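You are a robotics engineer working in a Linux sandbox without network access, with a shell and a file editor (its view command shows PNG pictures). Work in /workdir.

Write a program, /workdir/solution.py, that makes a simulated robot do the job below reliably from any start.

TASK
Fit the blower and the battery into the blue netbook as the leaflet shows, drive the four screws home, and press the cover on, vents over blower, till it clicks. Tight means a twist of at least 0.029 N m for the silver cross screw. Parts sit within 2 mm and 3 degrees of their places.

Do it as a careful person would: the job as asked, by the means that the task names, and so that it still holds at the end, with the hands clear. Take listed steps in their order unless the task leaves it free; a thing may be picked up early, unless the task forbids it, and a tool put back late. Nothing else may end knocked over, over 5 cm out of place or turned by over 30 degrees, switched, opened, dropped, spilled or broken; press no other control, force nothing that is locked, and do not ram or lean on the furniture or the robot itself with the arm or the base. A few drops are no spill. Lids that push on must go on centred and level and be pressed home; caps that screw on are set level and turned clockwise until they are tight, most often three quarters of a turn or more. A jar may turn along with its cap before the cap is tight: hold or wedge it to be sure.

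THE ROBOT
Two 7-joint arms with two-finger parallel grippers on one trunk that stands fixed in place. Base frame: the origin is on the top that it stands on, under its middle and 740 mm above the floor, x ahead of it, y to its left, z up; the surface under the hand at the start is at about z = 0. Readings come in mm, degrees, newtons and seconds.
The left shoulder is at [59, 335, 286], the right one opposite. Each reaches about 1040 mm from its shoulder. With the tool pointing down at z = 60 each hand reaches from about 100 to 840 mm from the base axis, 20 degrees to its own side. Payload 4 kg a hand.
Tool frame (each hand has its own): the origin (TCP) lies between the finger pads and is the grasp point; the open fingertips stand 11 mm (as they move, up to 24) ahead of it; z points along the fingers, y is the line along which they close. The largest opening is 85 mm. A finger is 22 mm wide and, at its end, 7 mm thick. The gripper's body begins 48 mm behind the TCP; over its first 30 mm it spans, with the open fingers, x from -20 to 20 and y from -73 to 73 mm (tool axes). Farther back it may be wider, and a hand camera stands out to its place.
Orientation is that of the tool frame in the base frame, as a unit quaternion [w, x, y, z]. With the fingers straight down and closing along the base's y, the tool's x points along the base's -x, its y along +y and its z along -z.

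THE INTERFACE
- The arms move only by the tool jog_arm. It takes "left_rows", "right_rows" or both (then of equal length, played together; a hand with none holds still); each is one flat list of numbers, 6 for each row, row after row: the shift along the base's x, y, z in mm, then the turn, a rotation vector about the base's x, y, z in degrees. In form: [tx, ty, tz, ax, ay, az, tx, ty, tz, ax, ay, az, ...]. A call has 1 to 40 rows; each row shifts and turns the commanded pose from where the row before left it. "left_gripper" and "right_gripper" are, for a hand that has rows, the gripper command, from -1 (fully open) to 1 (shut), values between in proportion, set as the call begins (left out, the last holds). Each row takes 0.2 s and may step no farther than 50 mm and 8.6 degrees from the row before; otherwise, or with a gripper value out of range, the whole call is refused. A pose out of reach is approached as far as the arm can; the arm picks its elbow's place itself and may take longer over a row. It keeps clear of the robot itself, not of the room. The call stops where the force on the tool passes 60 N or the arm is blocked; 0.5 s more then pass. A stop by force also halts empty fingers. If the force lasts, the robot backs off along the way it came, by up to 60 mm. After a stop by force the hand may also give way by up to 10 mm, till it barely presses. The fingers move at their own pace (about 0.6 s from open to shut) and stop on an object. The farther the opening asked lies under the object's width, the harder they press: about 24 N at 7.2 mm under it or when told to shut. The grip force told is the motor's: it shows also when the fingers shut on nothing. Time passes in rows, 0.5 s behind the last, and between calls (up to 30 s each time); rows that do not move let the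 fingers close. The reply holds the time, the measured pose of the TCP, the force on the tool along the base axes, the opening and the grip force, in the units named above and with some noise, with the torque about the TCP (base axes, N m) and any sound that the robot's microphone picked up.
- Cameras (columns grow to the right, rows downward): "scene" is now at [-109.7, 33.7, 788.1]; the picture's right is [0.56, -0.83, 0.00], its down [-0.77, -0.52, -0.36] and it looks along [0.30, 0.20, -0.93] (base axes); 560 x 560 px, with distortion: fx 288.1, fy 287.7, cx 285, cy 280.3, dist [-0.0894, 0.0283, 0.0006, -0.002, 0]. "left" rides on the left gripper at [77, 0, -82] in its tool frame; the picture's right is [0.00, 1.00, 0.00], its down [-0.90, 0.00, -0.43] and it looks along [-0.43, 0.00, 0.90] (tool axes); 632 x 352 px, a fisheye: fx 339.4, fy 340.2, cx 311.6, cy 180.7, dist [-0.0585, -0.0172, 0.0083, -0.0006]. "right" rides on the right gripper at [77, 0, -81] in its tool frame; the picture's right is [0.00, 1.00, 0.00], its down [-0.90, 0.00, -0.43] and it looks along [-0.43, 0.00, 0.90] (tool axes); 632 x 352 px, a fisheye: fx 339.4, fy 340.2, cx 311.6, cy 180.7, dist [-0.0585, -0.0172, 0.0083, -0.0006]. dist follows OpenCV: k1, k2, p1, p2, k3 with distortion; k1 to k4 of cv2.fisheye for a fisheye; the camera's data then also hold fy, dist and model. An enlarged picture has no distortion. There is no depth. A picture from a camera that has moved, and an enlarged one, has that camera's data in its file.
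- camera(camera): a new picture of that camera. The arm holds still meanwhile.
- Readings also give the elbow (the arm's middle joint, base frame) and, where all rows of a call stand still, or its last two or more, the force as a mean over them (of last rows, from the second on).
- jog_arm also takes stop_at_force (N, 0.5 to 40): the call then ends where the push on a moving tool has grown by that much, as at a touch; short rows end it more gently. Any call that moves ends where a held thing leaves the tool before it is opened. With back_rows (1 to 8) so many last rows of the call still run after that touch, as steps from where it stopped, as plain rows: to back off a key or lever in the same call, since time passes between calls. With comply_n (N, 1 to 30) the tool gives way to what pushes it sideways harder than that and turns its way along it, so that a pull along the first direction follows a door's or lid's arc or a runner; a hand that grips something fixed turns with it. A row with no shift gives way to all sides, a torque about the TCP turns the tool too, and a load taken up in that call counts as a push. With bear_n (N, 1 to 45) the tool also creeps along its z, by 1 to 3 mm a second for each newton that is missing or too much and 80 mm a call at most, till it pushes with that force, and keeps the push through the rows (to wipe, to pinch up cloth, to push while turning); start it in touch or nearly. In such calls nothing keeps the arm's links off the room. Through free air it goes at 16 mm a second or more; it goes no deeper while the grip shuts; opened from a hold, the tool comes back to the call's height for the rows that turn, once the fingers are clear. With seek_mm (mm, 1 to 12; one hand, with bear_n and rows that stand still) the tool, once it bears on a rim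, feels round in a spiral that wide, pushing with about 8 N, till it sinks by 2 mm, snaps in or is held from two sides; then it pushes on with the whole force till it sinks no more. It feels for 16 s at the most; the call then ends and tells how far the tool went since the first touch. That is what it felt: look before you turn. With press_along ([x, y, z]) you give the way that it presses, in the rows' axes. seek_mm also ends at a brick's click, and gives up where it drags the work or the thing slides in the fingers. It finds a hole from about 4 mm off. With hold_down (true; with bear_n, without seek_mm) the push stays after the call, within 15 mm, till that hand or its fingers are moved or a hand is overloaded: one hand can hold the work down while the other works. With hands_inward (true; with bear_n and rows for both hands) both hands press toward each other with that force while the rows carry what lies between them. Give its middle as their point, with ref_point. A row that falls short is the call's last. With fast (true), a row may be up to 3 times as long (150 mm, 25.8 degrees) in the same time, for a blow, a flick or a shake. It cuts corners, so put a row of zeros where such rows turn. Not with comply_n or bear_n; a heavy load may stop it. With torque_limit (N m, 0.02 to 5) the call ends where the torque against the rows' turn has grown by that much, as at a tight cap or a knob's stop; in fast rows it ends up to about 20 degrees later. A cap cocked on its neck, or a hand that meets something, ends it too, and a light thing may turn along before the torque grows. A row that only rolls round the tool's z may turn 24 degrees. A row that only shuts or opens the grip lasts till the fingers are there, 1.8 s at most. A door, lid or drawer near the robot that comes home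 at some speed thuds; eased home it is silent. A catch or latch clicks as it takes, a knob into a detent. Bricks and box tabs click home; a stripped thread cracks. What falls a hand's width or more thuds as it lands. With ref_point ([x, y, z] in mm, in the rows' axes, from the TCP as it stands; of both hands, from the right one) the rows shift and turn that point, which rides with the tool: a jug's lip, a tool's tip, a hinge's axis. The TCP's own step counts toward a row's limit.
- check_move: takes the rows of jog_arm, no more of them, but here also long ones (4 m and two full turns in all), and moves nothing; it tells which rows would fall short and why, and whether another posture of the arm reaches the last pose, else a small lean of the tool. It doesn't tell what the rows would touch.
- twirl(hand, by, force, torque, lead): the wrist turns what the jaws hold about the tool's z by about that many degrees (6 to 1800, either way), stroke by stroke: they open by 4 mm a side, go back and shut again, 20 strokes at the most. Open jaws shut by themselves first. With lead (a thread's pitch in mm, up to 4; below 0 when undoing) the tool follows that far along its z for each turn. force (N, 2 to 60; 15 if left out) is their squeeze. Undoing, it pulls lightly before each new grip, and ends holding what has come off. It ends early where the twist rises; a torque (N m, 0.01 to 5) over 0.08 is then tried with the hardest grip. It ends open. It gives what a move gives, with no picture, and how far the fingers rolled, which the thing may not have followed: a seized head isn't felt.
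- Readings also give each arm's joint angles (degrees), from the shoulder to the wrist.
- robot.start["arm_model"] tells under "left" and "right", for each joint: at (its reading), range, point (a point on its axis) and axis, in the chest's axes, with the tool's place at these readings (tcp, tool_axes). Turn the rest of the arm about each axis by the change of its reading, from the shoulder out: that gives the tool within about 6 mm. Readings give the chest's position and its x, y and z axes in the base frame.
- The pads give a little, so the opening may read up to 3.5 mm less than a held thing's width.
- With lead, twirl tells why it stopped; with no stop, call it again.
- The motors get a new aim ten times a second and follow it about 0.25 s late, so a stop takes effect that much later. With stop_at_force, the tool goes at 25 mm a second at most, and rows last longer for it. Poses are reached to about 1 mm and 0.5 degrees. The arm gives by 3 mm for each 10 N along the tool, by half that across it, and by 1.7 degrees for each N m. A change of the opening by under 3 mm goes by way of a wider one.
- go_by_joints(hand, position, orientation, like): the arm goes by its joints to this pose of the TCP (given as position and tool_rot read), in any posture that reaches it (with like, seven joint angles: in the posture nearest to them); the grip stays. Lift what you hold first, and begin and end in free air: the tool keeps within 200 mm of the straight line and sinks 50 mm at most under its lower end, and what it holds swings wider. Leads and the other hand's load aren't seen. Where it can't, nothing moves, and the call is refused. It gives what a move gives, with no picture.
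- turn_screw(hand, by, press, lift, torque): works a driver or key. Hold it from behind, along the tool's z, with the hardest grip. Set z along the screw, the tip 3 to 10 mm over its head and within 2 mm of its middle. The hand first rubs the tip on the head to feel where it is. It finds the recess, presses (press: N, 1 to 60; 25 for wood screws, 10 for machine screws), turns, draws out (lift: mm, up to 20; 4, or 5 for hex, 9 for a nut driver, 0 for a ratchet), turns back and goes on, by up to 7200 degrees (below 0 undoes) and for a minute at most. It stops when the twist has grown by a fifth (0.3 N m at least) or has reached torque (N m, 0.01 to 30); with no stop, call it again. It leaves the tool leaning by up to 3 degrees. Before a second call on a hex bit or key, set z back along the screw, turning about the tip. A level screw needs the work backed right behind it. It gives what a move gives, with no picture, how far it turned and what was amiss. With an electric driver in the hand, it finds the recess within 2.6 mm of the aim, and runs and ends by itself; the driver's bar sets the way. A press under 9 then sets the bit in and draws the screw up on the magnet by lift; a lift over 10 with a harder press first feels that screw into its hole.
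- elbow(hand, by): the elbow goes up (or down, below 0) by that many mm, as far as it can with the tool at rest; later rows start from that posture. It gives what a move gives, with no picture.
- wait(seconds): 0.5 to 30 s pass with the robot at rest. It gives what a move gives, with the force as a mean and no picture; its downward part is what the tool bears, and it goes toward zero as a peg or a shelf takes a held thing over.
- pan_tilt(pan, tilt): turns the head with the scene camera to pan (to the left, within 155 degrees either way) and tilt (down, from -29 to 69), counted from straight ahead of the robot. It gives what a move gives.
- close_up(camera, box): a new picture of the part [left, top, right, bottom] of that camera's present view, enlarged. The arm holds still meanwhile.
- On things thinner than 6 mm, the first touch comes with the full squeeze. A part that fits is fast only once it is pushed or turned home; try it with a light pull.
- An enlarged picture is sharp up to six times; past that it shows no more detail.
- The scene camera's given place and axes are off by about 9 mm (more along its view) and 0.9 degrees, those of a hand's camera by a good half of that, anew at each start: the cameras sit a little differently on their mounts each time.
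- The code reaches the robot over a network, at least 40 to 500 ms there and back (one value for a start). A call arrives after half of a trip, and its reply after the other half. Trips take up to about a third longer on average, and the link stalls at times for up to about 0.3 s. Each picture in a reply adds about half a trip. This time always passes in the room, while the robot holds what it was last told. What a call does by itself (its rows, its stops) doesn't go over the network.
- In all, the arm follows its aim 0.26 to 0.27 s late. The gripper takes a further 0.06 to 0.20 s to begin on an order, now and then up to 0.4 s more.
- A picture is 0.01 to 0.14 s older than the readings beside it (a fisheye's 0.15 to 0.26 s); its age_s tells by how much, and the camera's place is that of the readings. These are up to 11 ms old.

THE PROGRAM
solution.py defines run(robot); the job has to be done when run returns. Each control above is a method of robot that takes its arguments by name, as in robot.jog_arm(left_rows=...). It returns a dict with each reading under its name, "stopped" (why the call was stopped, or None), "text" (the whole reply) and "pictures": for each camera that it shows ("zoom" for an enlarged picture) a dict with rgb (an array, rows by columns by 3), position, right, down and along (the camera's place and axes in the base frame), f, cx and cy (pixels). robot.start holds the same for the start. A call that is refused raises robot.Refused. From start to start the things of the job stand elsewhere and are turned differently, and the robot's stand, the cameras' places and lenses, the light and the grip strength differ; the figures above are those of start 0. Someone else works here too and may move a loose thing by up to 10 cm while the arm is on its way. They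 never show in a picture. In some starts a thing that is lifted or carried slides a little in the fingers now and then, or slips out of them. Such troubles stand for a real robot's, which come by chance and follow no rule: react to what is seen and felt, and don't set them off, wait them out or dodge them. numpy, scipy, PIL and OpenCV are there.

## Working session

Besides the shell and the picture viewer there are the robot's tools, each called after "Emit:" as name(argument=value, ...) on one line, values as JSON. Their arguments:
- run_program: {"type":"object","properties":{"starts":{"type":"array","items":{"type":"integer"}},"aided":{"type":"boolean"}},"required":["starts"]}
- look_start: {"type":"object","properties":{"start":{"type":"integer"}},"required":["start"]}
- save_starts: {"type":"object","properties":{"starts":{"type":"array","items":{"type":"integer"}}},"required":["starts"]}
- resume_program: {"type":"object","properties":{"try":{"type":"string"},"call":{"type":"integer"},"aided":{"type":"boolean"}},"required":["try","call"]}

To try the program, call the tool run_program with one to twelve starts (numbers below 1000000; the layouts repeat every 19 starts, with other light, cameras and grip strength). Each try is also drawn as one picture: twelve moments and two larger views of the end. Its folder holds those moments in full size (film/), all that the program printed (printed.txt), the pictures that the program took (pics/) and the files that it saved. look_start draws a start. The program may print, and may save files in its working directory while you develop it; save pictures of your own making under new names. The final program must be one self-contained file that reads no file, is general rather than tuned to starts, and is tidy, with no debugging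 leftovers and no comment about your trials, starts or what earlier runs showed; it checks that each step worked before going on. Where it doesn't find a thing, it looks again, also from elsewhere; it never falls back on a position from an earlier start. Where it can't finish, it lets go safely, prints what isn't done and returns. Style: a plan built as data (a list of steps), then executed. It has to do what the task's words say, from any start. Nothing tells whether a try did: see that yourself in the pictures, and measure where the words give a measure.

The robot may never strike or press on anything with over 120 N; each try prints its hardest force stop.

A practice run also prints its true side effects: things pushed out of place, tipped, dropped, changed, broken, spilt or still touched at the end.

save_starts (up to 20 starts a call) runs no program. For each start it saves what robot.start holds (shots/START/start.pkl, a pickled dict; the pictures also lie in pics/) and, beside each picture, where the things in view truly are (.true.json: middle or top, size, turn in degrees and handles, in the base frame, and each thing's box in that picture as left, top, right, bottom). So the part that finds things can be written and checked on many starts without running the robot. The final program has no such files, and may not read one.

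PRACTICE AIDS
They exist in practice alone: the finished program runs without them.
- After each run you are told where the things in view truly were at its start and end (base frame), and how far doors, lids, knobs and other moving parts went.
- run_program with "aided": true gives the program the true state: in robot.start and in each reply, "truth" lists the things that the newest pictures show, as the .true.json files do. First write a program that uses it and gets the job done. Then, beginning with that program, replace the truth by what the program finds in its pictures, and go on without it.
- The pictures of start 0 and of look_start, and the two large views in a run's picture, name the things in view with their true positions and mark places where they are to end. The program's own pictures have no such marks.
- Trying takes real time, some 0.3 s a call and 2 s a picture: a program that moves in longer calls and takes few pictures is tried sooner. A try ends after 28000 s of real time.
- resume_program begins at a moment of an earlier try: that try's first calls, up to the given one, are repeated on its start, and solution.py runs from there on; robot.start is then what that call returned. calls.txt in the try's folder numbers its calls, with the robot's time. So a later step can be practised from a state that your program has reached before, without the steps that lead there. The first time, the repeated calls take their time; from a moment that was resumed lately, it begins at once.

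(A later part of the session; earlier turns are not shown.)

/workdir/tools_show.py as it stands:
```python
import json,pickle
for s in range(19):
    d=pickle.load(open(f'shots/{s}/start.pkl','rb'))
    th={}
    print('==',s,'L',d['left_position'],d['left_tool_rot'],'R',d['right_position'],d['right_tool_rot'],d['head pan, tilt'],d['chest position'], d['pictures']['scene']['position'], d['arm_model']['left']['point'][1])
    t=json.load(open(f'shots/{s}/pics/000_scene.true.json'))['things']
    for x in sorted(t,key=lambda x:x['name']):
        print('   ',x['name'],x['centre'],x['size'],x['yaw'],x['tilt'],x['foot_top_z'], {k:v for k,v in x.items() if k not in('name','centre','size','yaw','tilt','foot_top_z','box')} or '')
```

View /workdir/start0/pics/000_scene.png

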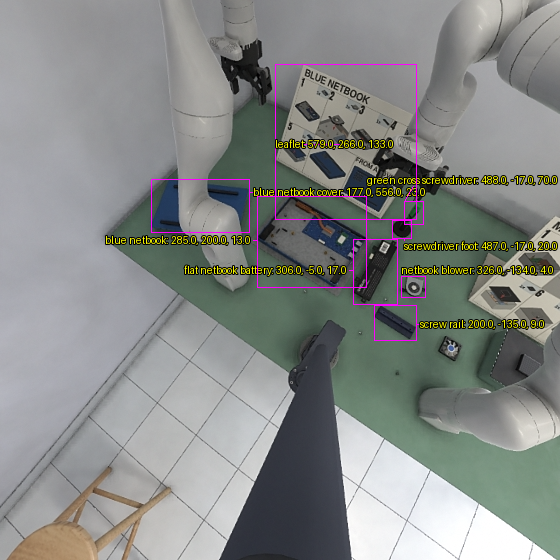

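```bash
cd /workdir; python3 tools_show.py | head -150; cat dev/e6.py dev/e7.py dev/e8.py
```

```text
== 0 L [445.4, 531.7, 257.4] [0.0, 0.0, 1.0, 0.0] R [372.6, 50.6, 280.9] [0.0, 0.0, 1.0, 0.0] [33.8, 68.8] [0.1, 0.1, 285.8] [-109.7   33.7  788.1] [59.4, 335.3, 0.0]
    battery rest [306.0, -12.0, 6.0] [132.0, 40.0, 12.0] 3.0 0 [0.0, 12.0] 
    blue netbook [285.0, 200.0, 13.0] [280.0, 190.0, 22.0] -90.0 0 [2.0, 24.0] 
    blue netbook cover [177.0, 556.0, 23.0] [280.0, 190.0, 14.0] 115.0 0 [16.0, 30.0] 
    flat netbook battery [306.0, -5.0, 17.0] [228.0, 66.0, 10.0] 3.0 0 [12.0, 22.0] 
    green cross screwdriver [488.0, -17.0, 70.0] [21.0, 21.0, 128.0] -120.0 1 [6.0, 134.0] 
    leaflet [579.0, 266.0, 133.0] [420.0, 193.0, 265.0] -91.0 0 [0.0, 265.0] 
    netbook blower [326.0, -134.0, 4.0] [72.0, 56.0, 8.0] -74.0 0 [0.0, 8.0] 
    screw rail [200.0, -135.0, 9.0] [116.0, 40.0, 18.0] -90.0 0 [0.0, 18.0] 
    screwdriver foot [487.0, -17.0, 20.0] [60.0, 60.0, 39.0] -120.0 0 [0.0, 39.0] 
    silver cross screw [131.0, 125.0, 6.0] [7.0, 7.0, 12.0] 73.0 0 [0.0, 12.0] 
    silver cross screw [77.0, -204.0, 6.0] [7.0, 7.0, 12.0] -126.0 0 [0.0, 12.0] 
    silver cross screw [241.0, -81.0, 6.0] [7.0, 7.0, 12.0] 109.0 0 [0.0, 12.0] 
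    silver cross screw [116.0, -67.0, 6.0] [7.0, 7.0, 12.0] 140.0 0 [0.0, 12.0] 
== 1 L [453.5, 600.4, 277.7] [0.0, 0.0, 1.0, 0.0] R [450.9, 91.4, 296.7] [0.0, 0.0, 1.0, 0.001] [32.5, 58.1] [-0.2, -0.0, 285.7] [-96.3  40.5 800.8] [58.3, 335.1, 0.0]
    battery rest [290.0, 35.0, 6.0] [132.0, 40.0, 12.0] 0.0 0 [0.0, 12.0] 
    blue netbook [285.0, 250.0, 13.0] [280.0, 190.0, 22.0] -90.0 0 [2.0, 24.0] 
    blue netbook cover [225.0, 583.0, 23.0] [280.0, 190.0, 14.0] 99.0 0 [16.0, 30.0] 
    flat netbook battery [290.0, 42.0, 17.0] [228.0, 66.0, 10.0] 0.0 0 [12.0, 22.0] 
    green cross screwdriver [357.0, -46.0, 70.0] [21.0, 21.0, 128.0] -91.0 1 [6.0, 134.0] 
    leaflet [550.0, 171.0, 133.0] [420.0, 193.0, 265.0] -88.0 0 [0.0, 265.0] 
    netbook blower [60.0, 217.0, 4.0] [72.0, 56.0, 8.0] 99.0 0 [0.0, 8.0] 
    screw rail [200.0, -85.0, 9.0] [116.0, 40.0, 18.0] -90.0 0 [0.0, 18.0] 
    screwdriver foot [356.0, -46.0, 20.0] [60.0, 60.0, 39.0] -91.0 0 [0.0, 39.0] 
    silver cross screw [288.0, -37.0, 6.0] [7.0, 7.0, 12.0] -179.0 0 [0.0, 12.0] 
    silver cross screw [431.0, -67.0, 6.0] [7.0, 7.0, 12.0] 158.0 0 [0.0, 12.0] 
    silver cross screw [293.0, -134.0, 6.0] [7.0, 7.0, 12.0] -13.0 0 [0.0, 12.0] 
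== 2 L [432.1, 616.0, 291.2] [0.0, 0.0, 1.0, 0.0] R [371.6, 59.4, 306.1] [0.001, 0.0, 1.0, 0.001] [35.3, 66.1] [0.1, -0.2, 285.9] [-107.4   37.2  790.9] [57.9, 335.0, 0.0]
    battery rest [221.0, 35.0, 6.0] [132.0, 40.0, 12.0] -8.0 0 [0.0, 12.0] 
    blue netbook [235.0, 250.0, 13.0] [280.0, 190.0, 22.0] -90.0 0 [2.0, 24.0] 
    blue netbook cover [198.0, 558.0, 23.0] [280.0, 190.0, 14.0] -4.0 0 [15.0, 31.0] 
    cover rest [237.0, 556.0, 10.0] [152.0, 110.0, 20.0] 68.0 0 [0.0, 20.0] 
    flat netbook battery [222.0, 42.0, 17.0] [228.0, 66.0, 10.0] -8.0 0 [12.0, 22.0] 
    green cross screwdriver [333.0, -89.0, 70.0] [21.0, 21.0, 128.0] -85.0 1 [6.0, 134.0] 
    leaflet [499.0, 293.0, 133.0] [420.0, 193.0, 265.0] -93.0 0 [0.0, 265.0] 
    netbook blower [225.0, -68.0, 4.0] [72.0, 56.0, 8.0] -92.0 0 [0.0, 8.0] 
    screw rail [150.0, -85.0, 9.0] [116.0, 40.0, 18.0] -90.0 0 [0.0, 18.0] 
    screwdriver foot [332.0, -89.0, 20.0] [60.0, 60.0, 39.0] -85.0 0 [0.0, 39.0] 
    silver cross screw [93.0, 152.0, 6.0] [7.0, 7.0, 12.0] -7.0 0 [0.0, 12.0] 
    silver cross screw [-1.0, 182.0, 6.0] [7.0, 7.0, 12.0] 128.0 0 [0.0, 12.0] 
    silver cross screw [90.0, 190.0, 6.0] [7.0, 7.0, 12.0] 1.0 0 [0.0, 12.0] 
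    silver cross screw [387.0, 0.0, 6.0] [7.0, 7.0, 12.0] 149.0 0 [0.0, 12.0] 
== 3 L [456.8, 51.2, 264.3] [0.0, 0.0, 1.0, 0.0] R [439.1, -320.1, 294.6] [0.0, 0.0, 1.0, 0.0] [11.2, 67.4] [-0.2, -0.1, 285.9] [-98.7  12.1 789.5] [62.1, 335.0, 0.0]
    blue netbook [235.0, 50.0, 13.0] [280.0, 190.0, 22.0] -90.0 0 [2.0, 24.0] 
    blue netbook cover [371.0, 415.0, 23.0] [280.0, 190.0, 14.0] 71.0 0 [16.0, 30.0] 
    flat netbook battery [242.0, -154.0, 17.0] [228.0, 66.0, 10.0] -2.0 0 [12.0, 22.0] 
    green cross screwdriver [322.0, -265.0, 70.0] [21.0, 21.0, 128.0] -113.0 1 [6.0, 134.0] 
    leaflet [521.0, 10.0, 133.0] [420.0, 193.0, 265.0] -80.0 0 [0.0, 265.0] 
    leaflet [429.0, -650.0, 133.0] [420.0, 193.0, 265.0] -90.0 0 [0.0, 265.0] 
    mini computer lid [215.0, -620.0, 63.0] [150.0, 150.0, 21.0] -90.0 0 [52.0, 73.0] 
    netbook blower [315.0, -371.0, 4.0] [72.0, 56.0, 8.0] 19.0 0 [0.0, 8.0] 
    new case fan [170.0, -450.0, 5.0] [50.0, 50.0, 10.0] -90.0 0 [0.0, 10.0] 
    screw rail [150.0, -285.0, 9.0] [116.0, 40.0, 18.0] -90.0 0 [0.0, 18.0] 
    screwdriver foot [322.0, -265.0, 20.0] [60.0, 60.0, 39.0] -113.0 0 [0.0, 39.0] 
    silver cross screw [78.0, -205.0, 6.0] [7.0, 7.0, 12.0] -175.0 0 [0.0, 12.0] 
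    silver cross screw [100.0, -46.0, 6.0] [7.0, 7.0, 12.0] 157.0 0 [0.0, 12.0] 
    silver cross screw [206.0, -261.0, 6.0] [7.0, 7.0, 12.0] 149.0 0 [0.0, 12.0] 
== 4 L [349.7, 520.6, 344.7] [0.0, 0.0, 1.0, 0.0] R [375.3, 25.0, 267.9] [0.0, 0.0, 1.0, 0.0] [44.6, 61.0] [0.0, 0.0, 285.8] [-109.    50.3  797.1] [59.0, 335.3, 0.0]
    battery rest [253.0, 119.0, 6.0] [132.0, 40.0, 12.0] 2.0 0 [0.0, 12.0] 
    blue netbook [235.0, 350.0, 13.0] [280.0, 190.0, 22.0] -90.0 0 [2.0, 24.0] 
    blue netbook cover [169.0, 724.0, 22.0] [280.0, 190.0, 14.0] 150.0 6 [-1.0, 44.0] 
    flat netbook battery [253.0, 126.0, 17.0] [228.0, 66.0, 10.0] 2.0 0 [12.0, 22.0] 
    green cross screwdriver [348.0, 27.0, 70.0] [21.0, 21.0, 128.0] -92.0 1 [6.0, 134.0] 
    leaflet [532.0, 298.0, 133.0] [420.0, 193.0, 265.0] -88.0 0 [0.0, 265.0] 
    leaflet [429.0, -350.0, 133.0] [420.0, 193.0, 265.0] -90.0 0 [0.0, 265.0] 
    mini computer lid [215.0, -320.0, 63.0] [150.0, 150.0, 21.0] -90.0 0 [52.0, 73.0] 
    netbook blower [253.0, -38.0, 4.0] [72.0, 56.0, 8.0] -118.0 0 [0.0, 8.0] 
    new case fan [170.0, -150.0, 5.0] [50.0, 50.0, 10.0] -90.0 0 [0.0, 10.0] 
    screw rail [150.0, 15.0, 9.0] [116.0, 40.0, 18.0] -90.0 0 [0.0, 18.0] 
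    screwdriver foot [347.0, 27.0, 20.0] [60.0, 60.0, 39.0] -92.0 0 [0.0, 39.0] 
    silver cross screw [100.0, -38.0, 6.0] [7.0, 7.0, 12.0] 155.0 0 [0.0, 12.0] 
    silver cross screw [5.0, 183.0, 6.0] [7.0, 7.0, 12.0] 79.0 0 [0.0, 12.0] 
    silver cross screw [241.0, -38.0, 14.0] [7.0, 7.0, 12.0] 20.0 0 [8.0, 20.0] 
    silver cross screw [245.0, 34.0, 6.0] [7.0, 7.0, 12.0] 67.0 0 [0.0, 12.0] 
== 5 L [458.8, 480.8, 319.9] [0.001, 0.0, 1.0, 0.0] R [375.8, 20.5, 280.1] [0.0, 0.0, 1.0, 0.0] [31.9, 65.5] [-0.0, 0.0, 285.7] [-104.6   34.5  791.6] [61.6, 335.1, 0.0]
    battery rest [240.0, -65.0, 6.0] [132.0, 40.0, 12.0] 0.0 0 [0.0, 12.0] 
    blue netbook [235.0, 150.0, 13.0] [280.0, 190.0, 22.0] -90.0 0 [2.0, 24.0] 
    blue netbook cover [216.0, 556.0, 21.0] [280.0, 190.0, 14.0] 10.0 6 [3.0, 38.0] 
    cover rest [190.0, 509.0, 10.0] [152.0, 110.0, 20.0] 99.0 0 [0.0, 20.0] 
    flat netbook battery [240.0, -58.0, 17.0] [228.0, 66.0, 10.0] 0.0 0 [12.0, 22.0] 
    green cross screwdriver [362.0, -186.0, 70.0] [21.0, 21.0, 128.0] -65.0 1 [6.0, 134.0] 
    leaflet [521.0, 226.0, 133.0] [420.0, 193.0, 265.0] -88.0 0 [0.0, 265.0] 
    netbook blower [249.0, -165.0, 4.0] [72.0, 56.0, 8.0] -70.0 0 [0.0, 8.0] 
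    screw rail [150.0, -185.0, 9.0] [116.0, 40.0, 18.0] -90.0 0 [0.0, 18.0] 
    screwdriver foot [361.0, -186.0, 20.0] [60.0, 60.0, 39.0] -65.0 0 [0.0, 39.0] 
    silver cross screw [29.0, 121.0, 6.0] [7.0, 7.0, 12.0] 33.0 0 [0.0, 12.0] 
    silver cross screw [79.0, -38.0, 6.0] [7.0, 7.0, 12.0] 59.0 0 [0.0, 12.0] 
    silver cross screw [193.0, -168.0, 6.0] [7.0, 7.0, 12.0] 29.0 0 [0.0, 12.0] 
    silver cross screw [229.0, -154.0, 14.0] [7.0, 7.0, 12.0] 153.0 0 [8.0, 20.0] 
== 6 L [416.5, 640.6, 254.9] [0.0, 0.0, 1.0, 0.0] R [373.8, 41.3, 249.4] [0.0, -0.001, 1.0, 0.0] [43.5, 68.1] [-0.0, -0.2, 285.7] [-115.3   42.3  788.8] [56.9, 334.4, 0.0]
    battery rest [250.0, 71.0, 6.0] [132.0, 40.0, 12.0] 0.0 0 [0.0, 12.0] 
    blue netbook [235.0, 300.0, 13.0] [280.0, 190.0, 22.0] -90.0 0 [2.0, 24.0] 
    blue netbook cover [105.0, 659.0, 22.0] [280.0, 190.0, 14.0] 15.0 9 [-4.0, 48.0] 
    cover rest [125.0, 582.0, 10.0] [152.0, 110.0, 20.0] 116.0 0 [0.0, 20.0] 
    flat netbook battery [250.0, 78.0, 17.0] [228.0, 66.0, 10.0] 0.0 0 [12.0, 22.0] 
    green cross screwdriver [336.0, -53.0, 70.0] [21.0, 21.0, 128.0] -87.0 1 [6.0, 134.0] 
    leaflet [512.0, 262.0, 133.0] [420.0, 193.0, 265.0] -91.0 0 [0.0, 265.0] 
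    netbook blower [243.0, -72.0, 4.0] [72.0, 56.0, 8.0] -146.0 0 [0.0, 8.0] 
    new case fan [170.0, -200.0, 5.0] [50.0, 50.0, 10.0] -90.0 0 [0.0, 10.0] 
    screw rail [150.0, -35.0, 9.0] [116.0, 40.0, 18.0] -90.0 0 [0.0, 18.0] 
    screwdriver foot [335.0, -53.0, 20.0] [60.0, 60.0, 39.0] -87.0 0 [0.0, 39.0] 
    silver cross screw [72.0, 105.0, 6.0] [7.0, 7.0, 12.0] -47.0 0 [0.0, 12.0] 
    silver cross screw [64.0, -89.0, 6.0] [7.0, 7.0, 12.0] 179.0 0 [0.0, 12.0] 
    silver cross screw [89.0, -116.0, 6.0] [7.0, 7.0, 12.0] -48.0 0 [0.0, 12.0] 
    silver cross screw [65.0, 218.0, 6.0] [7.0, 7.0, 12.0] 98.0 0 [0.0, 12.0] 
== 7 L [438.4, 584.6, 275.9] [0.0, 0.0, 1.0, 0.0] R [376.2, 5.3, 270.3] [0.0, 0.0, 1.0, 0.0] [40.9, 61.6] [0.1, 0.0, 285.8] [-106.4   46.4  796.3] [58.4, 335.1, 0.0]
    battery rest [292.0, 94.0, 6.0] [132.0, 40.0, 12.0] 3.0 0 [0.0, 12.0] 
    blue netbook [285.0, 300.0, 13.0] [280.0, 190.0, 22.0] -90.0 0 [2.0, 24.0] 
    blue netbook cover [150.0, 629.0, 23.0] [280.0, 190.0, 14.0] 58.0 0 [16.0, 30.0] 
    flat netbook battery [292.0, 101.0, 17.0] [228.0, 66.0, 10.0] 3.0 0 [12.0, 22.0] 
    green cross screwdriver [382.0, -16.0, 70.0] [21.0, 21.0, 128.0] -91.0 1 [6.0, 134.0] 
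    leaflet [543.0, 325.0, 133.0] [420.0, 193.0, 265.0] -93.0 0 [0.0, 265.0] 
    mini computer lid [265.0, -370.0, 63.0] [150.0, 150.0, 21.0] -90.0 0 [52.0, 73.0] 
    netbook blower [274.0, -61.0, 4.0] [72.0, 56.0, 8.0] -69.0 0 [0.0, 8.0] 
    new case fan [220.0, -200.0, 5.0] [50.0, 50.0, 10.0] -90.0 0 [0.0, 10.0] 
    screw rail [200.0, -35.0, 9.0] [116.0, 40.0, 18.0] -90.0 0 [0.0, 18.0] 
    screwdriver foot [381.0, -16.0, 20.0] [60.0, 60.0, 39.0] -91.0 0 [0.0, 39.0] 
    silver cross screw [148.0, -191.0, 6.0] [7.0, 7.0, 12.0] -155.0 0 [0.0, 12.0] 
    silver cross screw [138.0, 288.0, 6.0] [7.0, 7.0, 12.0] 70.0 0 [0.0, 12.0] 
    silver cross screw [157.0, 255.0, 6.0] [7.0, 7.0, 12.0] 145.0 0 [0.0, 12.0] 
    silver cross screw [263.0, 37.0, 6.0] [7.0, 7.0, 12.0] 92.0 0 [0.0, 12.0] 
== 8 L [456.2, 598.1, 267.1] [0.0, 0.0, 1.0, 0.0] R [451.7, 87.3, 296.8] [0.0, 0.0, 1.0, 0.001] [35.2, 62.5] [-0.2, -0.1, 285.8] [-103.1   40.1  795.1] [58.3, 335.1, 0.0]
    battery rest [287.0, 83.0, 6.0] [132.0, 40.0, 12.0] -2.0 0 [0.0, 12.0] 
    blue netbook [285.0, 300.0, 13.0] [280.0, 190.0, 22.0] -90.0 0 [2.0, 24.0] 
    blue netbook cover [212.0, 687.0, 23.0] [280.0, 190.0, 14.0] 86.0 0 [16.0, 30.0] 
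    flat netbook battery [288.0, 90.0, 17.0] [228.0, 66.0, 10.0] -2.0 0 [12.0, 22.0] 
    green cross screwdriver [485.0, -5.0, 70.0] [21.0, 21.0, 128.0] -120.0 1 [6.0, 134.0] 
    leaflet [567.0, 349.0, 133.0] [420.0, 193.0, 265.0] -101.0 0 [0.0, 265.0] 
    netbook blower [319.0, -76.0, 4.0] [72.0, 56.0, 8.0] -86.0 0 [0.0, 8.0] 
    screw rail [200.0, -35.0, 9.0] [116.0, 40.0, 18.0] -90.0 0 [0.0, 18.0] 
    screwdriver foot [484.0, -5.0, 20.0] [60.0, 60.0, 39.0] -120.0 0 [0.0, 39.0] 
    silver cross screw [418.0, -94.0, 6.0] [7.0, 7.0, 12.0] 48.0 0 [0.0, 12.0] 
    silver cross screw [147.0, 110.0, 6.0] [7.0, 7.0, 12.0] -129.0 0 [0.0, 12.0] 
== 9 L [575.0, 82.6, 271.4] [0.0, -0.001, 1.0, 0.0] R [479.9, -409.8, 242.1] [0.0, -0.001, 1.0, 0.0] [7.4, 63.1] [-0.1, -0.0, 285.7] [-91.8   8.8 794.4] [61.1, 335.3, 0.0]
    battery rest [290.0, -215.0, 6.0] [132.0, 40.0, 12.0] 0.0 0 [0.0, 12.0] 
    blue netbook [285.0, 0.0, 13.0] [280.0, 190.0, 22.0] -90.0 0 [2.0, 24.0] 
    blue netbook cover [317.0, 408.0, 22.0] [280.0, 190.0, 14.0] -33.0 6 [-1.0, 46.0] 
    flat netbook battery [290.0, -208.0, 17.0] [228.0, 66.0, 10.0] 0.0 0 [12.0, 22.0] 
    green cross screwdriver [384.0, -334.0, 70.0] [21.0, 21.0, 128.0] -86.0 1 [6.0, 134.0] 
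    leaflet [536.0, -69.0, 133.0] [420.0, 193.0, 265.0] -92.0 0 [0.0, 265.0] 
    leaflet [479.0, -700.0, 133.0] [420.0, 193.0, 265.0] -90.0 0 [0.0, 265.0] 
    mini computer [265.0, -670.0, 29.0] [150.0, 150.0, 58.0] -90.0 0 [0.0, 58.0] 
    mini computer lid [265.0, -670.0, 63.0] [150.0, 150.0, 21.0] -90.0 0 [52.0, 73.0] 
    netbook blower [332.0, -416.0, 4.0] [72.0, 56.0, 8.0] -170.0 0 [0.0, 8.0] 
    new case fan [220.0, -500.0, 5.0] [50.0, 50.0, 10.0] -90.0 0 [0.0, 10.0] 
    screw rail [200.0, -335.0, 9.0] [116.0, 40.0, 18.0] -90.0 0 [0.0, 18.0] 
    screwdriver foot [383.0, -334.0, 20.0] [60.0, 60.0, 39.0] -86.0 0 [0.0, 39.0] 
    silver cross screw [293.0, -290.0, 6.0] [7.0, 7.0, 12.0] 127.0 0 [0.0, 12.0] 
    silver cross screw [348.0, -266.0, 6.0] [7.0, 7.0, 12.0] -69.0 0 [0.0, 12.0] 
    silver cross screw [219.0, -442.0, 6.0] [7.0, 7.0, 12.0] -132.0 0 [0.0, 12.0] 
def run(robot):
    b=B(robot); kins(b)
    h='right'
    b.move('left',[350,400,300])
    N=np.array([235,50,0.]); RN=rotv([0,0,-90])
    C=np.array([242,-154,0.]); RC=rotv([0,0,-2])
    R=down(-2); G=C+RC@[0,-7,12.7+tip(52)]
    go(b,h,G+[0,0,130],R); grip(b,h,66); b.move(h,G+[0,0,20],R); fine(b,h,G,R); zoom(b,h,1.2,'pre')
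    grip(b,h,0); b.move(h,G+[0,0,60],R); b.do('wait',seconds=0.5); zoom(b,h,1.2,'held'); print(b.r[h+'_contact_force'])
    R=down(-90); Q=N+RN@[0,-50,10+0.7+tip(52)]
    b.move(h,Q+[0,0,60],R); fine(b,h,Q+[0,0,18],R); b.do('wait',seconds=0.5); zoom(b,h,1.2,'hover')
    touch(b,h,22,4); zoom(b,h,1.2,'touch'); tr(b,'battery')
    bear(b,h,10); tr(b,'battery')
    grip(b,h,60); b.move(h,Q+[0,0,80],R); zoom(b,h,1.2,'after'); tr(b,'battery')
    views(b,h,N+RN@[-90,-30,18],[(0,25,200),(-60,-5,200),(40,-15,200)],3,'tabs')
    R=down(0); G=np.array([100,-46,8.3+tip(7)])
    go(b,h,G+[0,0,130],R); grip(b,h,20); b.move(h,G+[0,0,20],R); fine(b,h,G,R); zoom(b,h,6,'pre',(312,245))
    grip(b,h,0); zoom(b,h,6,'gripped',(312,245)); b.move(h,G+[0,0,40],R); b.do('wait',seconds=0.5); zoom(b,h,6,'held',(312,245)); tr(b,'screw ','cross screw')
    b.save()
def run(robot):
    b=B(robot); b.K={h:Kin(AM[h],np.array(CH)) for h in('left','right')}
    h='right'
    R=down(0); H=np.array([217.0,111,18.2]); 
    Q=H+[0.4,0,32.8]
    b.move(h,Q+[0,0,25],R); fine(b,h,Q+[0,0,3],R); zoom(b,h,6,'hover',(312,245))
    touch(b,h,12,2,0.4); zoom(b,h,6,'touch',(312,245)); tr(b,'cross screw')
    bear(b,h,3); zoom(b,h,6,'bear',(312,245)); tr(b,'cross screw')
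    grip(b,h,16); zoom(b,h,6,'open',(312,245)); tr(b,'cross screw')
    b.move(h,Q+[0,0,30],R); zoom(b,h,6,'after',(312,200)); tr(b,'cross screw')
    D=np.array([322,-265,0.])
    b.move(h,Q+[0,0,130],R)
    views(b,h,D+[0,0,100],[(40,0,200),(60,-20,200)],2.2,'driver')
    R=down(60); G=D+[0,0,134-8]
    go(b,h,G+[0,0,70],R); grip(b,h,45); fine(b,h,G,R); zoom(b,h,2,'pre',(312,230)); grip(b,h,0); zoom(b,h,2,'grip',(312,230)); tr(b,'driver')
    b.move(h,G+[0,0,60],R,step=15); b.do('wait',seconds=0.5); zoom(b,h,2,'held',(312,176)); tr(b,'driver'); print(b.r[h+'_contact_force'])
    b.move(h,[217,111,180],down(0)); fine(b,h,[217,111,120+35],down(0)); zoom(b,h,6,'hover',(312,150)); tr(b,'driver','cross screw')
    b.save()
def run(robot):
    b=B(robot); b.K={h:Kin(AM[h],np.array(CH)) for h in('left','right')}
    h='right'
    def sc():
        b.pic('scene',[200,200,400,400]); print([(t['centre'],t['tilt']) for t in b.truth if 'cross screw' in t['name'] and t['centre'][1]>0])
    sc()
    b.move(h,[322,-265,240]); sc()
    R=down(-60)
    go(b,h,[260,0,230],R); sc(); go(b,h,[217,111,190],R); sc()
    for z in (170,160,156,153):
        b.move(h,[217,111,z],R,step=5); sc()
    fine(b,h,[217,111,120+33],R); zoom(b,h,6,'hover',(312,150)); sc()
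    if any(t['centre'][:2]==[217,111] for t in b.truth if t['name']=='silver cross screw'):
      for i in range(6):
        t=b.r['t']
        r=b.do('turn_screw',hand=h,by=3600,press=10,lift=4,torque=0.06)
        print('turn',round(r['t']-t),r[h+'_position'],r[h+'_tool_rot'],r[h+'_contact_force'],r[h+'_joint angles'],extra(r),r['stopped'])
        zoom(b,h,6,'turn',(312,150)); sc()
        if r['stopped']: break
    b.save()Traceback (most recent call last):
  File "/workdir/tools_show.py", line 8, in <module>
    print('   ',x['name'],x['centre'],x['size'],x['yaw'],x['tilt'],x['foot_top_z'], {k:v for k,v in x.items() if k not in('name','centre','size','yaw','tilt','foot_top_z','box')} or '')
    ~~~~~^^^^^^^^^^^^^^^^^^^^^^^^^^^^^^^^^^^^^^^^^^^^^^^^^^^^^^^^^^^^^^^^^^^^^^^^^^^^^^^^^^^^^^^^^^^^^^^^^^^^^^^^^^^^^^^^^^^^^^^^^^^^^^^^^^^^^^^^^^^^^^^^^^^^^^^^^^^^^^^^^^^^^^^^^^^^^^^^
BrokenPipeError: [Errno 32] Broken pipe
```

```bash
cd /workdir; cat dev/t2.py dev/t3.py dev/lm.py dev/pm.py; ls shots/3 shots/3/pics; cat shots/3/pics/000_scene.true.json | head -80
```

```text
from base import *
import sys
from scipy.optimize import least_squares
L=pickle.load(open('../runs/006_start3/log.pkl','rb'))
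def ring(rgb,c):
    im=cv2.GaussianBlur(rgb.astype(np.float32),(0,0),0.8); R,G,Bl=im[...,0],im[...,1],im[...,2]
    y=(G-Bl)/(G+Bl+5)
    m=((y>0.2)&(G>0.55*R)&(R>G)).astype(np.uint8)
    n,lab,st,cc=cv2.connectedComponentsWithStats(m)
    ok=[i for i in range(1,n) if st[i,4]>600 and np.linalg.norm(cc[i]-c)<120]
    if not ok: return None
    i=min(ok,key=lambda i:np.linalg.norm(cc[i]-c))
    hull=cv2.convexHull(cv2.findNonZero((lab==i).astype(np.uint8))); M=cv2.moments(hull)
    return np.array([M['m10'],M['m01']])/M['m00'],M['m00']
G=np.array([[175,-57,12],[218,-10,12],[218,110,12],[175,157,12]],float)
def corr(p,x,mode):
    A=np.stack([p['right'],p['down'],p['along']],1); q=dict(p); pos=p['position']
    if mode&1: pos=np.array(p['tcp'])+A@np.array([0,-77*0.902-81.5*0.4315,-77*.4315-81.5*.902])
    q['position']=pos+A@x[:3]; A=A@rotv(x[3:6]); q['right'],q['down'],q['along']=A.T
    if len(x)>6: q['f']=p['f']*(1+x[6])
    return q
if __name__=='__main__':
  for h in('right','left'):
    obs=[]
    for p in L:
        if p['tag'][0]!='s' or p['cam']!=h: continue
        i=int(p['tag'][1]); r=ring(p['rgb'],proj(p,G[i]))
        if r: obs.append((p,i,r[0]))
    for nx,mode in ((6,0),(7,0),(6,1)):
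        def res(x): return np.concatenate([(proj(corr(p,x[:nx],mode),x[nx+3*i:nx+3+3*i])-u)/p['f']*np.linalg.norm(p['position']-G[i]) for p,i,u in obs])
        s=least_squares(res,np.r_[np.zeros(nx),G.ravel()],loss='soft_l1',f_scale=0.3)
        print(h,mode,len(obs),'rms mm',np.sqrt(np.mean(s.fun**2)).round(3),np.round(s.x[:nx],3)); print(np.round(s.x[nx:].reshape(4,3)-[235,50,0],2).tolist())
        if mode==0 and nx==6: print(np.round(s.fun.reshape(-1,2),1).tolist())
from base import *
from t2 import corr
from PIL import Image,ImageDraw
X3={'right':np.array([3.767,69.435,0.26,-0.092,-0.076,0.175]),'left':np.array([-1.321,69.409,1.223,-0.405,-0.572,-0.323])}
def cal(p): return corr(p,X3[p['cam']],1)
def ortho(p,c,yaw,z,w,h,s,grid=10,gamma=0.6):
    u,v=np.meshgrid((np.arange(int(w*s))+.5)/s-w/2,h/2-(np.arange(int(h*s))+.5)/s)
    R=rotv([0,0,yaw]); P=np.stack([u,v,0*u],-1)@R.T+[c[0],c[1],z]
    m=proj(p,P).astype(np.float32)
    im=cv2.remap(p['rgb'],m[...,0],m[...,1],cv2.INTER_CUBIC)
    im=(255*(im/255.)**gamma).astype(np.uint8)
    I=Image.fromarray(im); d=ImageDraw.Draw(I)
    if grid:
      for x in np.arange(-(w//2//grid)*grid,w/2,grid):
        for y in np.arange(-(h//2//grid)*grid,h/2,grid):
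            a,b=(x+w/2)*s,(h/2-y)*s; d.ellipse([a-1,b-1,a+1,b+1],fill=(255,0,0))
        d.text(((x+w/2)*s-6,0),str(int(x)),fill=(255,255,0))
      for y in np.arange(-(h//2//grid)*grid,h/2,grid): d.text((0,(h/2-y)*s-5),str(int(y)),fill=(255,255,0))
    return I
def tri(ps,us):
    A=np.zeros((3,3));b=np.zeros(3);ds=[]
    for p,u in zip(ps,us):
        d=p['along']+p['right']*(u[0]-p['cx'])/p['f']+p['down']*(u[1]-p['cy'])/p['f']; d/=np.linalg.norm(d)
        M=np.eye(3)-np.outer(d,d); A+=M; b+=M@p['position']
    return np.linalg.solve(A,b)
if __name__=='__main__':
    L=[cal(p) for p in pickle.load(open('../runs/004_start3/log.pkl','rb')) if p['box'] is not None]
    ortho(L[2],(235,50),-90,12,320,220,4.5).save('/tmp/a.png')
    a=ortho(L[5],(242,-154),-2,22,250,90,4.5); b=ortho(L[7],(315,-371),19,8,90,70,7);c=ortho(L[6],(315,-371),19,8,90,70,7)
    W=Image.new('RGB',(1260,405+490)); W.paste(a,(0,0)); W.paste(b,(0,405)); W.paste(c,(630,405)); W.save('/tmp/b.png')
import pickle,sys,numpy as np,cv2
from PIL import Image,ImageDraw
L=pickle.load(open(f'../runs/{sys.argv[1]}/log.pkl','rb'))
size=int(sys.argv[2]); n=int(sys.argv[3]); idx=[int(x) for x in sys.argv[4:]] or range(len(L))
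W=Image.new('RGB',(size*n,size*((len(idx)+n-1)//n)))
for k,i in enumerate(idx):
    im=Image.fromarray((255*(L[i]['rgb']/255.)**0.75).astype(np.uint8)); im.thumbnail((size,size),Image.LANCZOS); ImageDraw.Draw(im).text((2,2),f"{i} {L[i]['tag']}",fill=(255,255,0)); W.paste(im,((k%n)*size,(k//n)*size))
W.save('/tmp/a.png')
import sys,glob,numpy as np,os
from PIL import Image,ImageDraw
d=sorted(glob.glob(f'/workdir/runs/{sys.argv[1]}*'))[-1]
F=[f for f in sorted(glob.glob(d+'/pics/*.png')) if not os.path.basename(f).startswith('000')]
size=int(sys.argv[2]); n=int(sys.argv[3]); idx=[]
for x in sys.argv[4:]:
    if ':' in x: a,b=x.split(':'); idx+=list(range(len(F)))[int(a):int(b) if b else None]
    else: idx.append(int(x))
idx=idx or range(len(F))
W=Image.new('RGB',(size*n,size*((len(idx)+n-1)//n)))
for k,i in enumerate(idx):
    im=Image.fromarray((255*(np.array(Image.open(F[i]).convert('RGB'))/255.)**0.75).astype(np.uint8)); im.thumbnail((size,size),Image.LANCZOS); ImageDraw.Draw(im).text((2,2),f"{i} {os.path.basename(F[i])}",fill=(255,255,0)); W.paste(im,((k%n)*size,(k//n)*size))
W.save('/tmp/a.png'); print(len(F))
shots/3:
pics
start.pkl

shots/3/pics:
000_left.json
000_left.png
000_left.true.json
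000_right.json
000_right.png
000_right.true.json
000_scene.json
000_scene.png
000_scene.true.json
{"time_s": 0.0, "things": [{"name": "netbook blower", "centre": [315.0, -371.0, 4.0], "size": [72.0, 56.0, 8.0], "yaw": 19.0, "tilt": 0, "foot_top_z": [0.0, 8.0], "box": [439, 264, 464, 287]}, {"name": "flat netbook battery", "centre": [242.0, -154.0, 17.0], "size": [228.0, 66.0, 10.0], "yaw": -2.0, "tilt": 0, "foot_top_z": [12.0, 22.0], "box": [358, 247, 390, 328]}, {"name": "silver cross screw", "centre": [78.0, -205.0, 6.0], "size": [7.0, 7.0, 12.0], "yaw": -175.0, "tilt": 0, "foot_top_z": [0.0, 12.0]}, {"name": "silver cross screw", "centre": [100.0, -46.0, 6.0], "size": [7.0, 7.0, 12.0], "yaw": 157.0, "tilt": 0, "foot_top_z": [0.0, 12.0]}, {"name": "silver cross screw", "centre": [206.0, -261.0, 6.0], "size": [7.0, 7.0, 12.0], "yaw": 149.0, "tilt": 0, "foot_top_z": [0.0, 12.0]}, {"name": "blue netbook cover", "centre": [371.0, 415.0, 23.0], "size": [280.0, 190.0, 14.0], "yaw": 71.0, "tilt": 0, "foot_top_z": [16.0, 30.0], "box": [128, 169, 239, 256]}, {"name": "leaflet", "centre": [521.0, 10.0, 133.0], "size": [420.0, 193.0, 265.0], "yaw": -80.0, "tilt": 0, "foot_top_z": [0.0, 265.0], "box": [249, 105, 427, 223]}, {"name": "green cross screwdriver", "centre": [322.0, -265.0, 70.0], "size": [21.0, 21.0, 128.0], "yaw": -113.0, "tilt": 1, "foot_top_z": [6.0, 134.0], "box": [417, 240, 439, 264]}, {"name": "screwdriver foot", "centre": [322.0, -265.0, 20.0], "size": [60.0, 60.0, 39.0], "yaw": -113.0, "tilt": 0, "foot_top_z": [0.0, 39.0], "box": [403, 257, 425, 278]}, {"name": "blue netbook", "centre": [235.0, 50.0, 13.0], "size": [280.0, 190.0, 22.0], "yaw": -90.0, "tilt": 0, "foot_top_z": [2.0, 24.0], "box": [237, 234, 353, 318]}, {"name": "leaflet", "centre": [429.0, -650.0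, 133.0], "size": [420.0, 193.0, 265.0], "yaw": -90.0, "tilt": 0, "foot_top_z": [0.0, 265.0], "box": [471, 166, 572, 292]}, {"name": "screw rail", "centre": [150.0, -285.0, 9.0], "size": [116.0, 40.0, 18.0], "yaw": -90.0, "tilt": 0, "foot_top_z": [0.0, 18.0], "box": [396, 317, 443, 340]}, {"name": "new case fan", "centre": [170.0, -450.0, 5.0], "size": [50.0, 50.0, 10.0], "yaw": -90.0, "tilt": 0, "foot_top_z": [0.0, 10.0], "box": [471, 321, 486, 330]}, {"name": "mini computer lid", "centre": [215.0, -620.0, 63.0], "size": [150.0, 150.0, 21.0], "yaw": -90.0, "tilt": 0, "foot_top_z": [52.0, 73.0], "box": [527, 288, 572, 345]}]}
```

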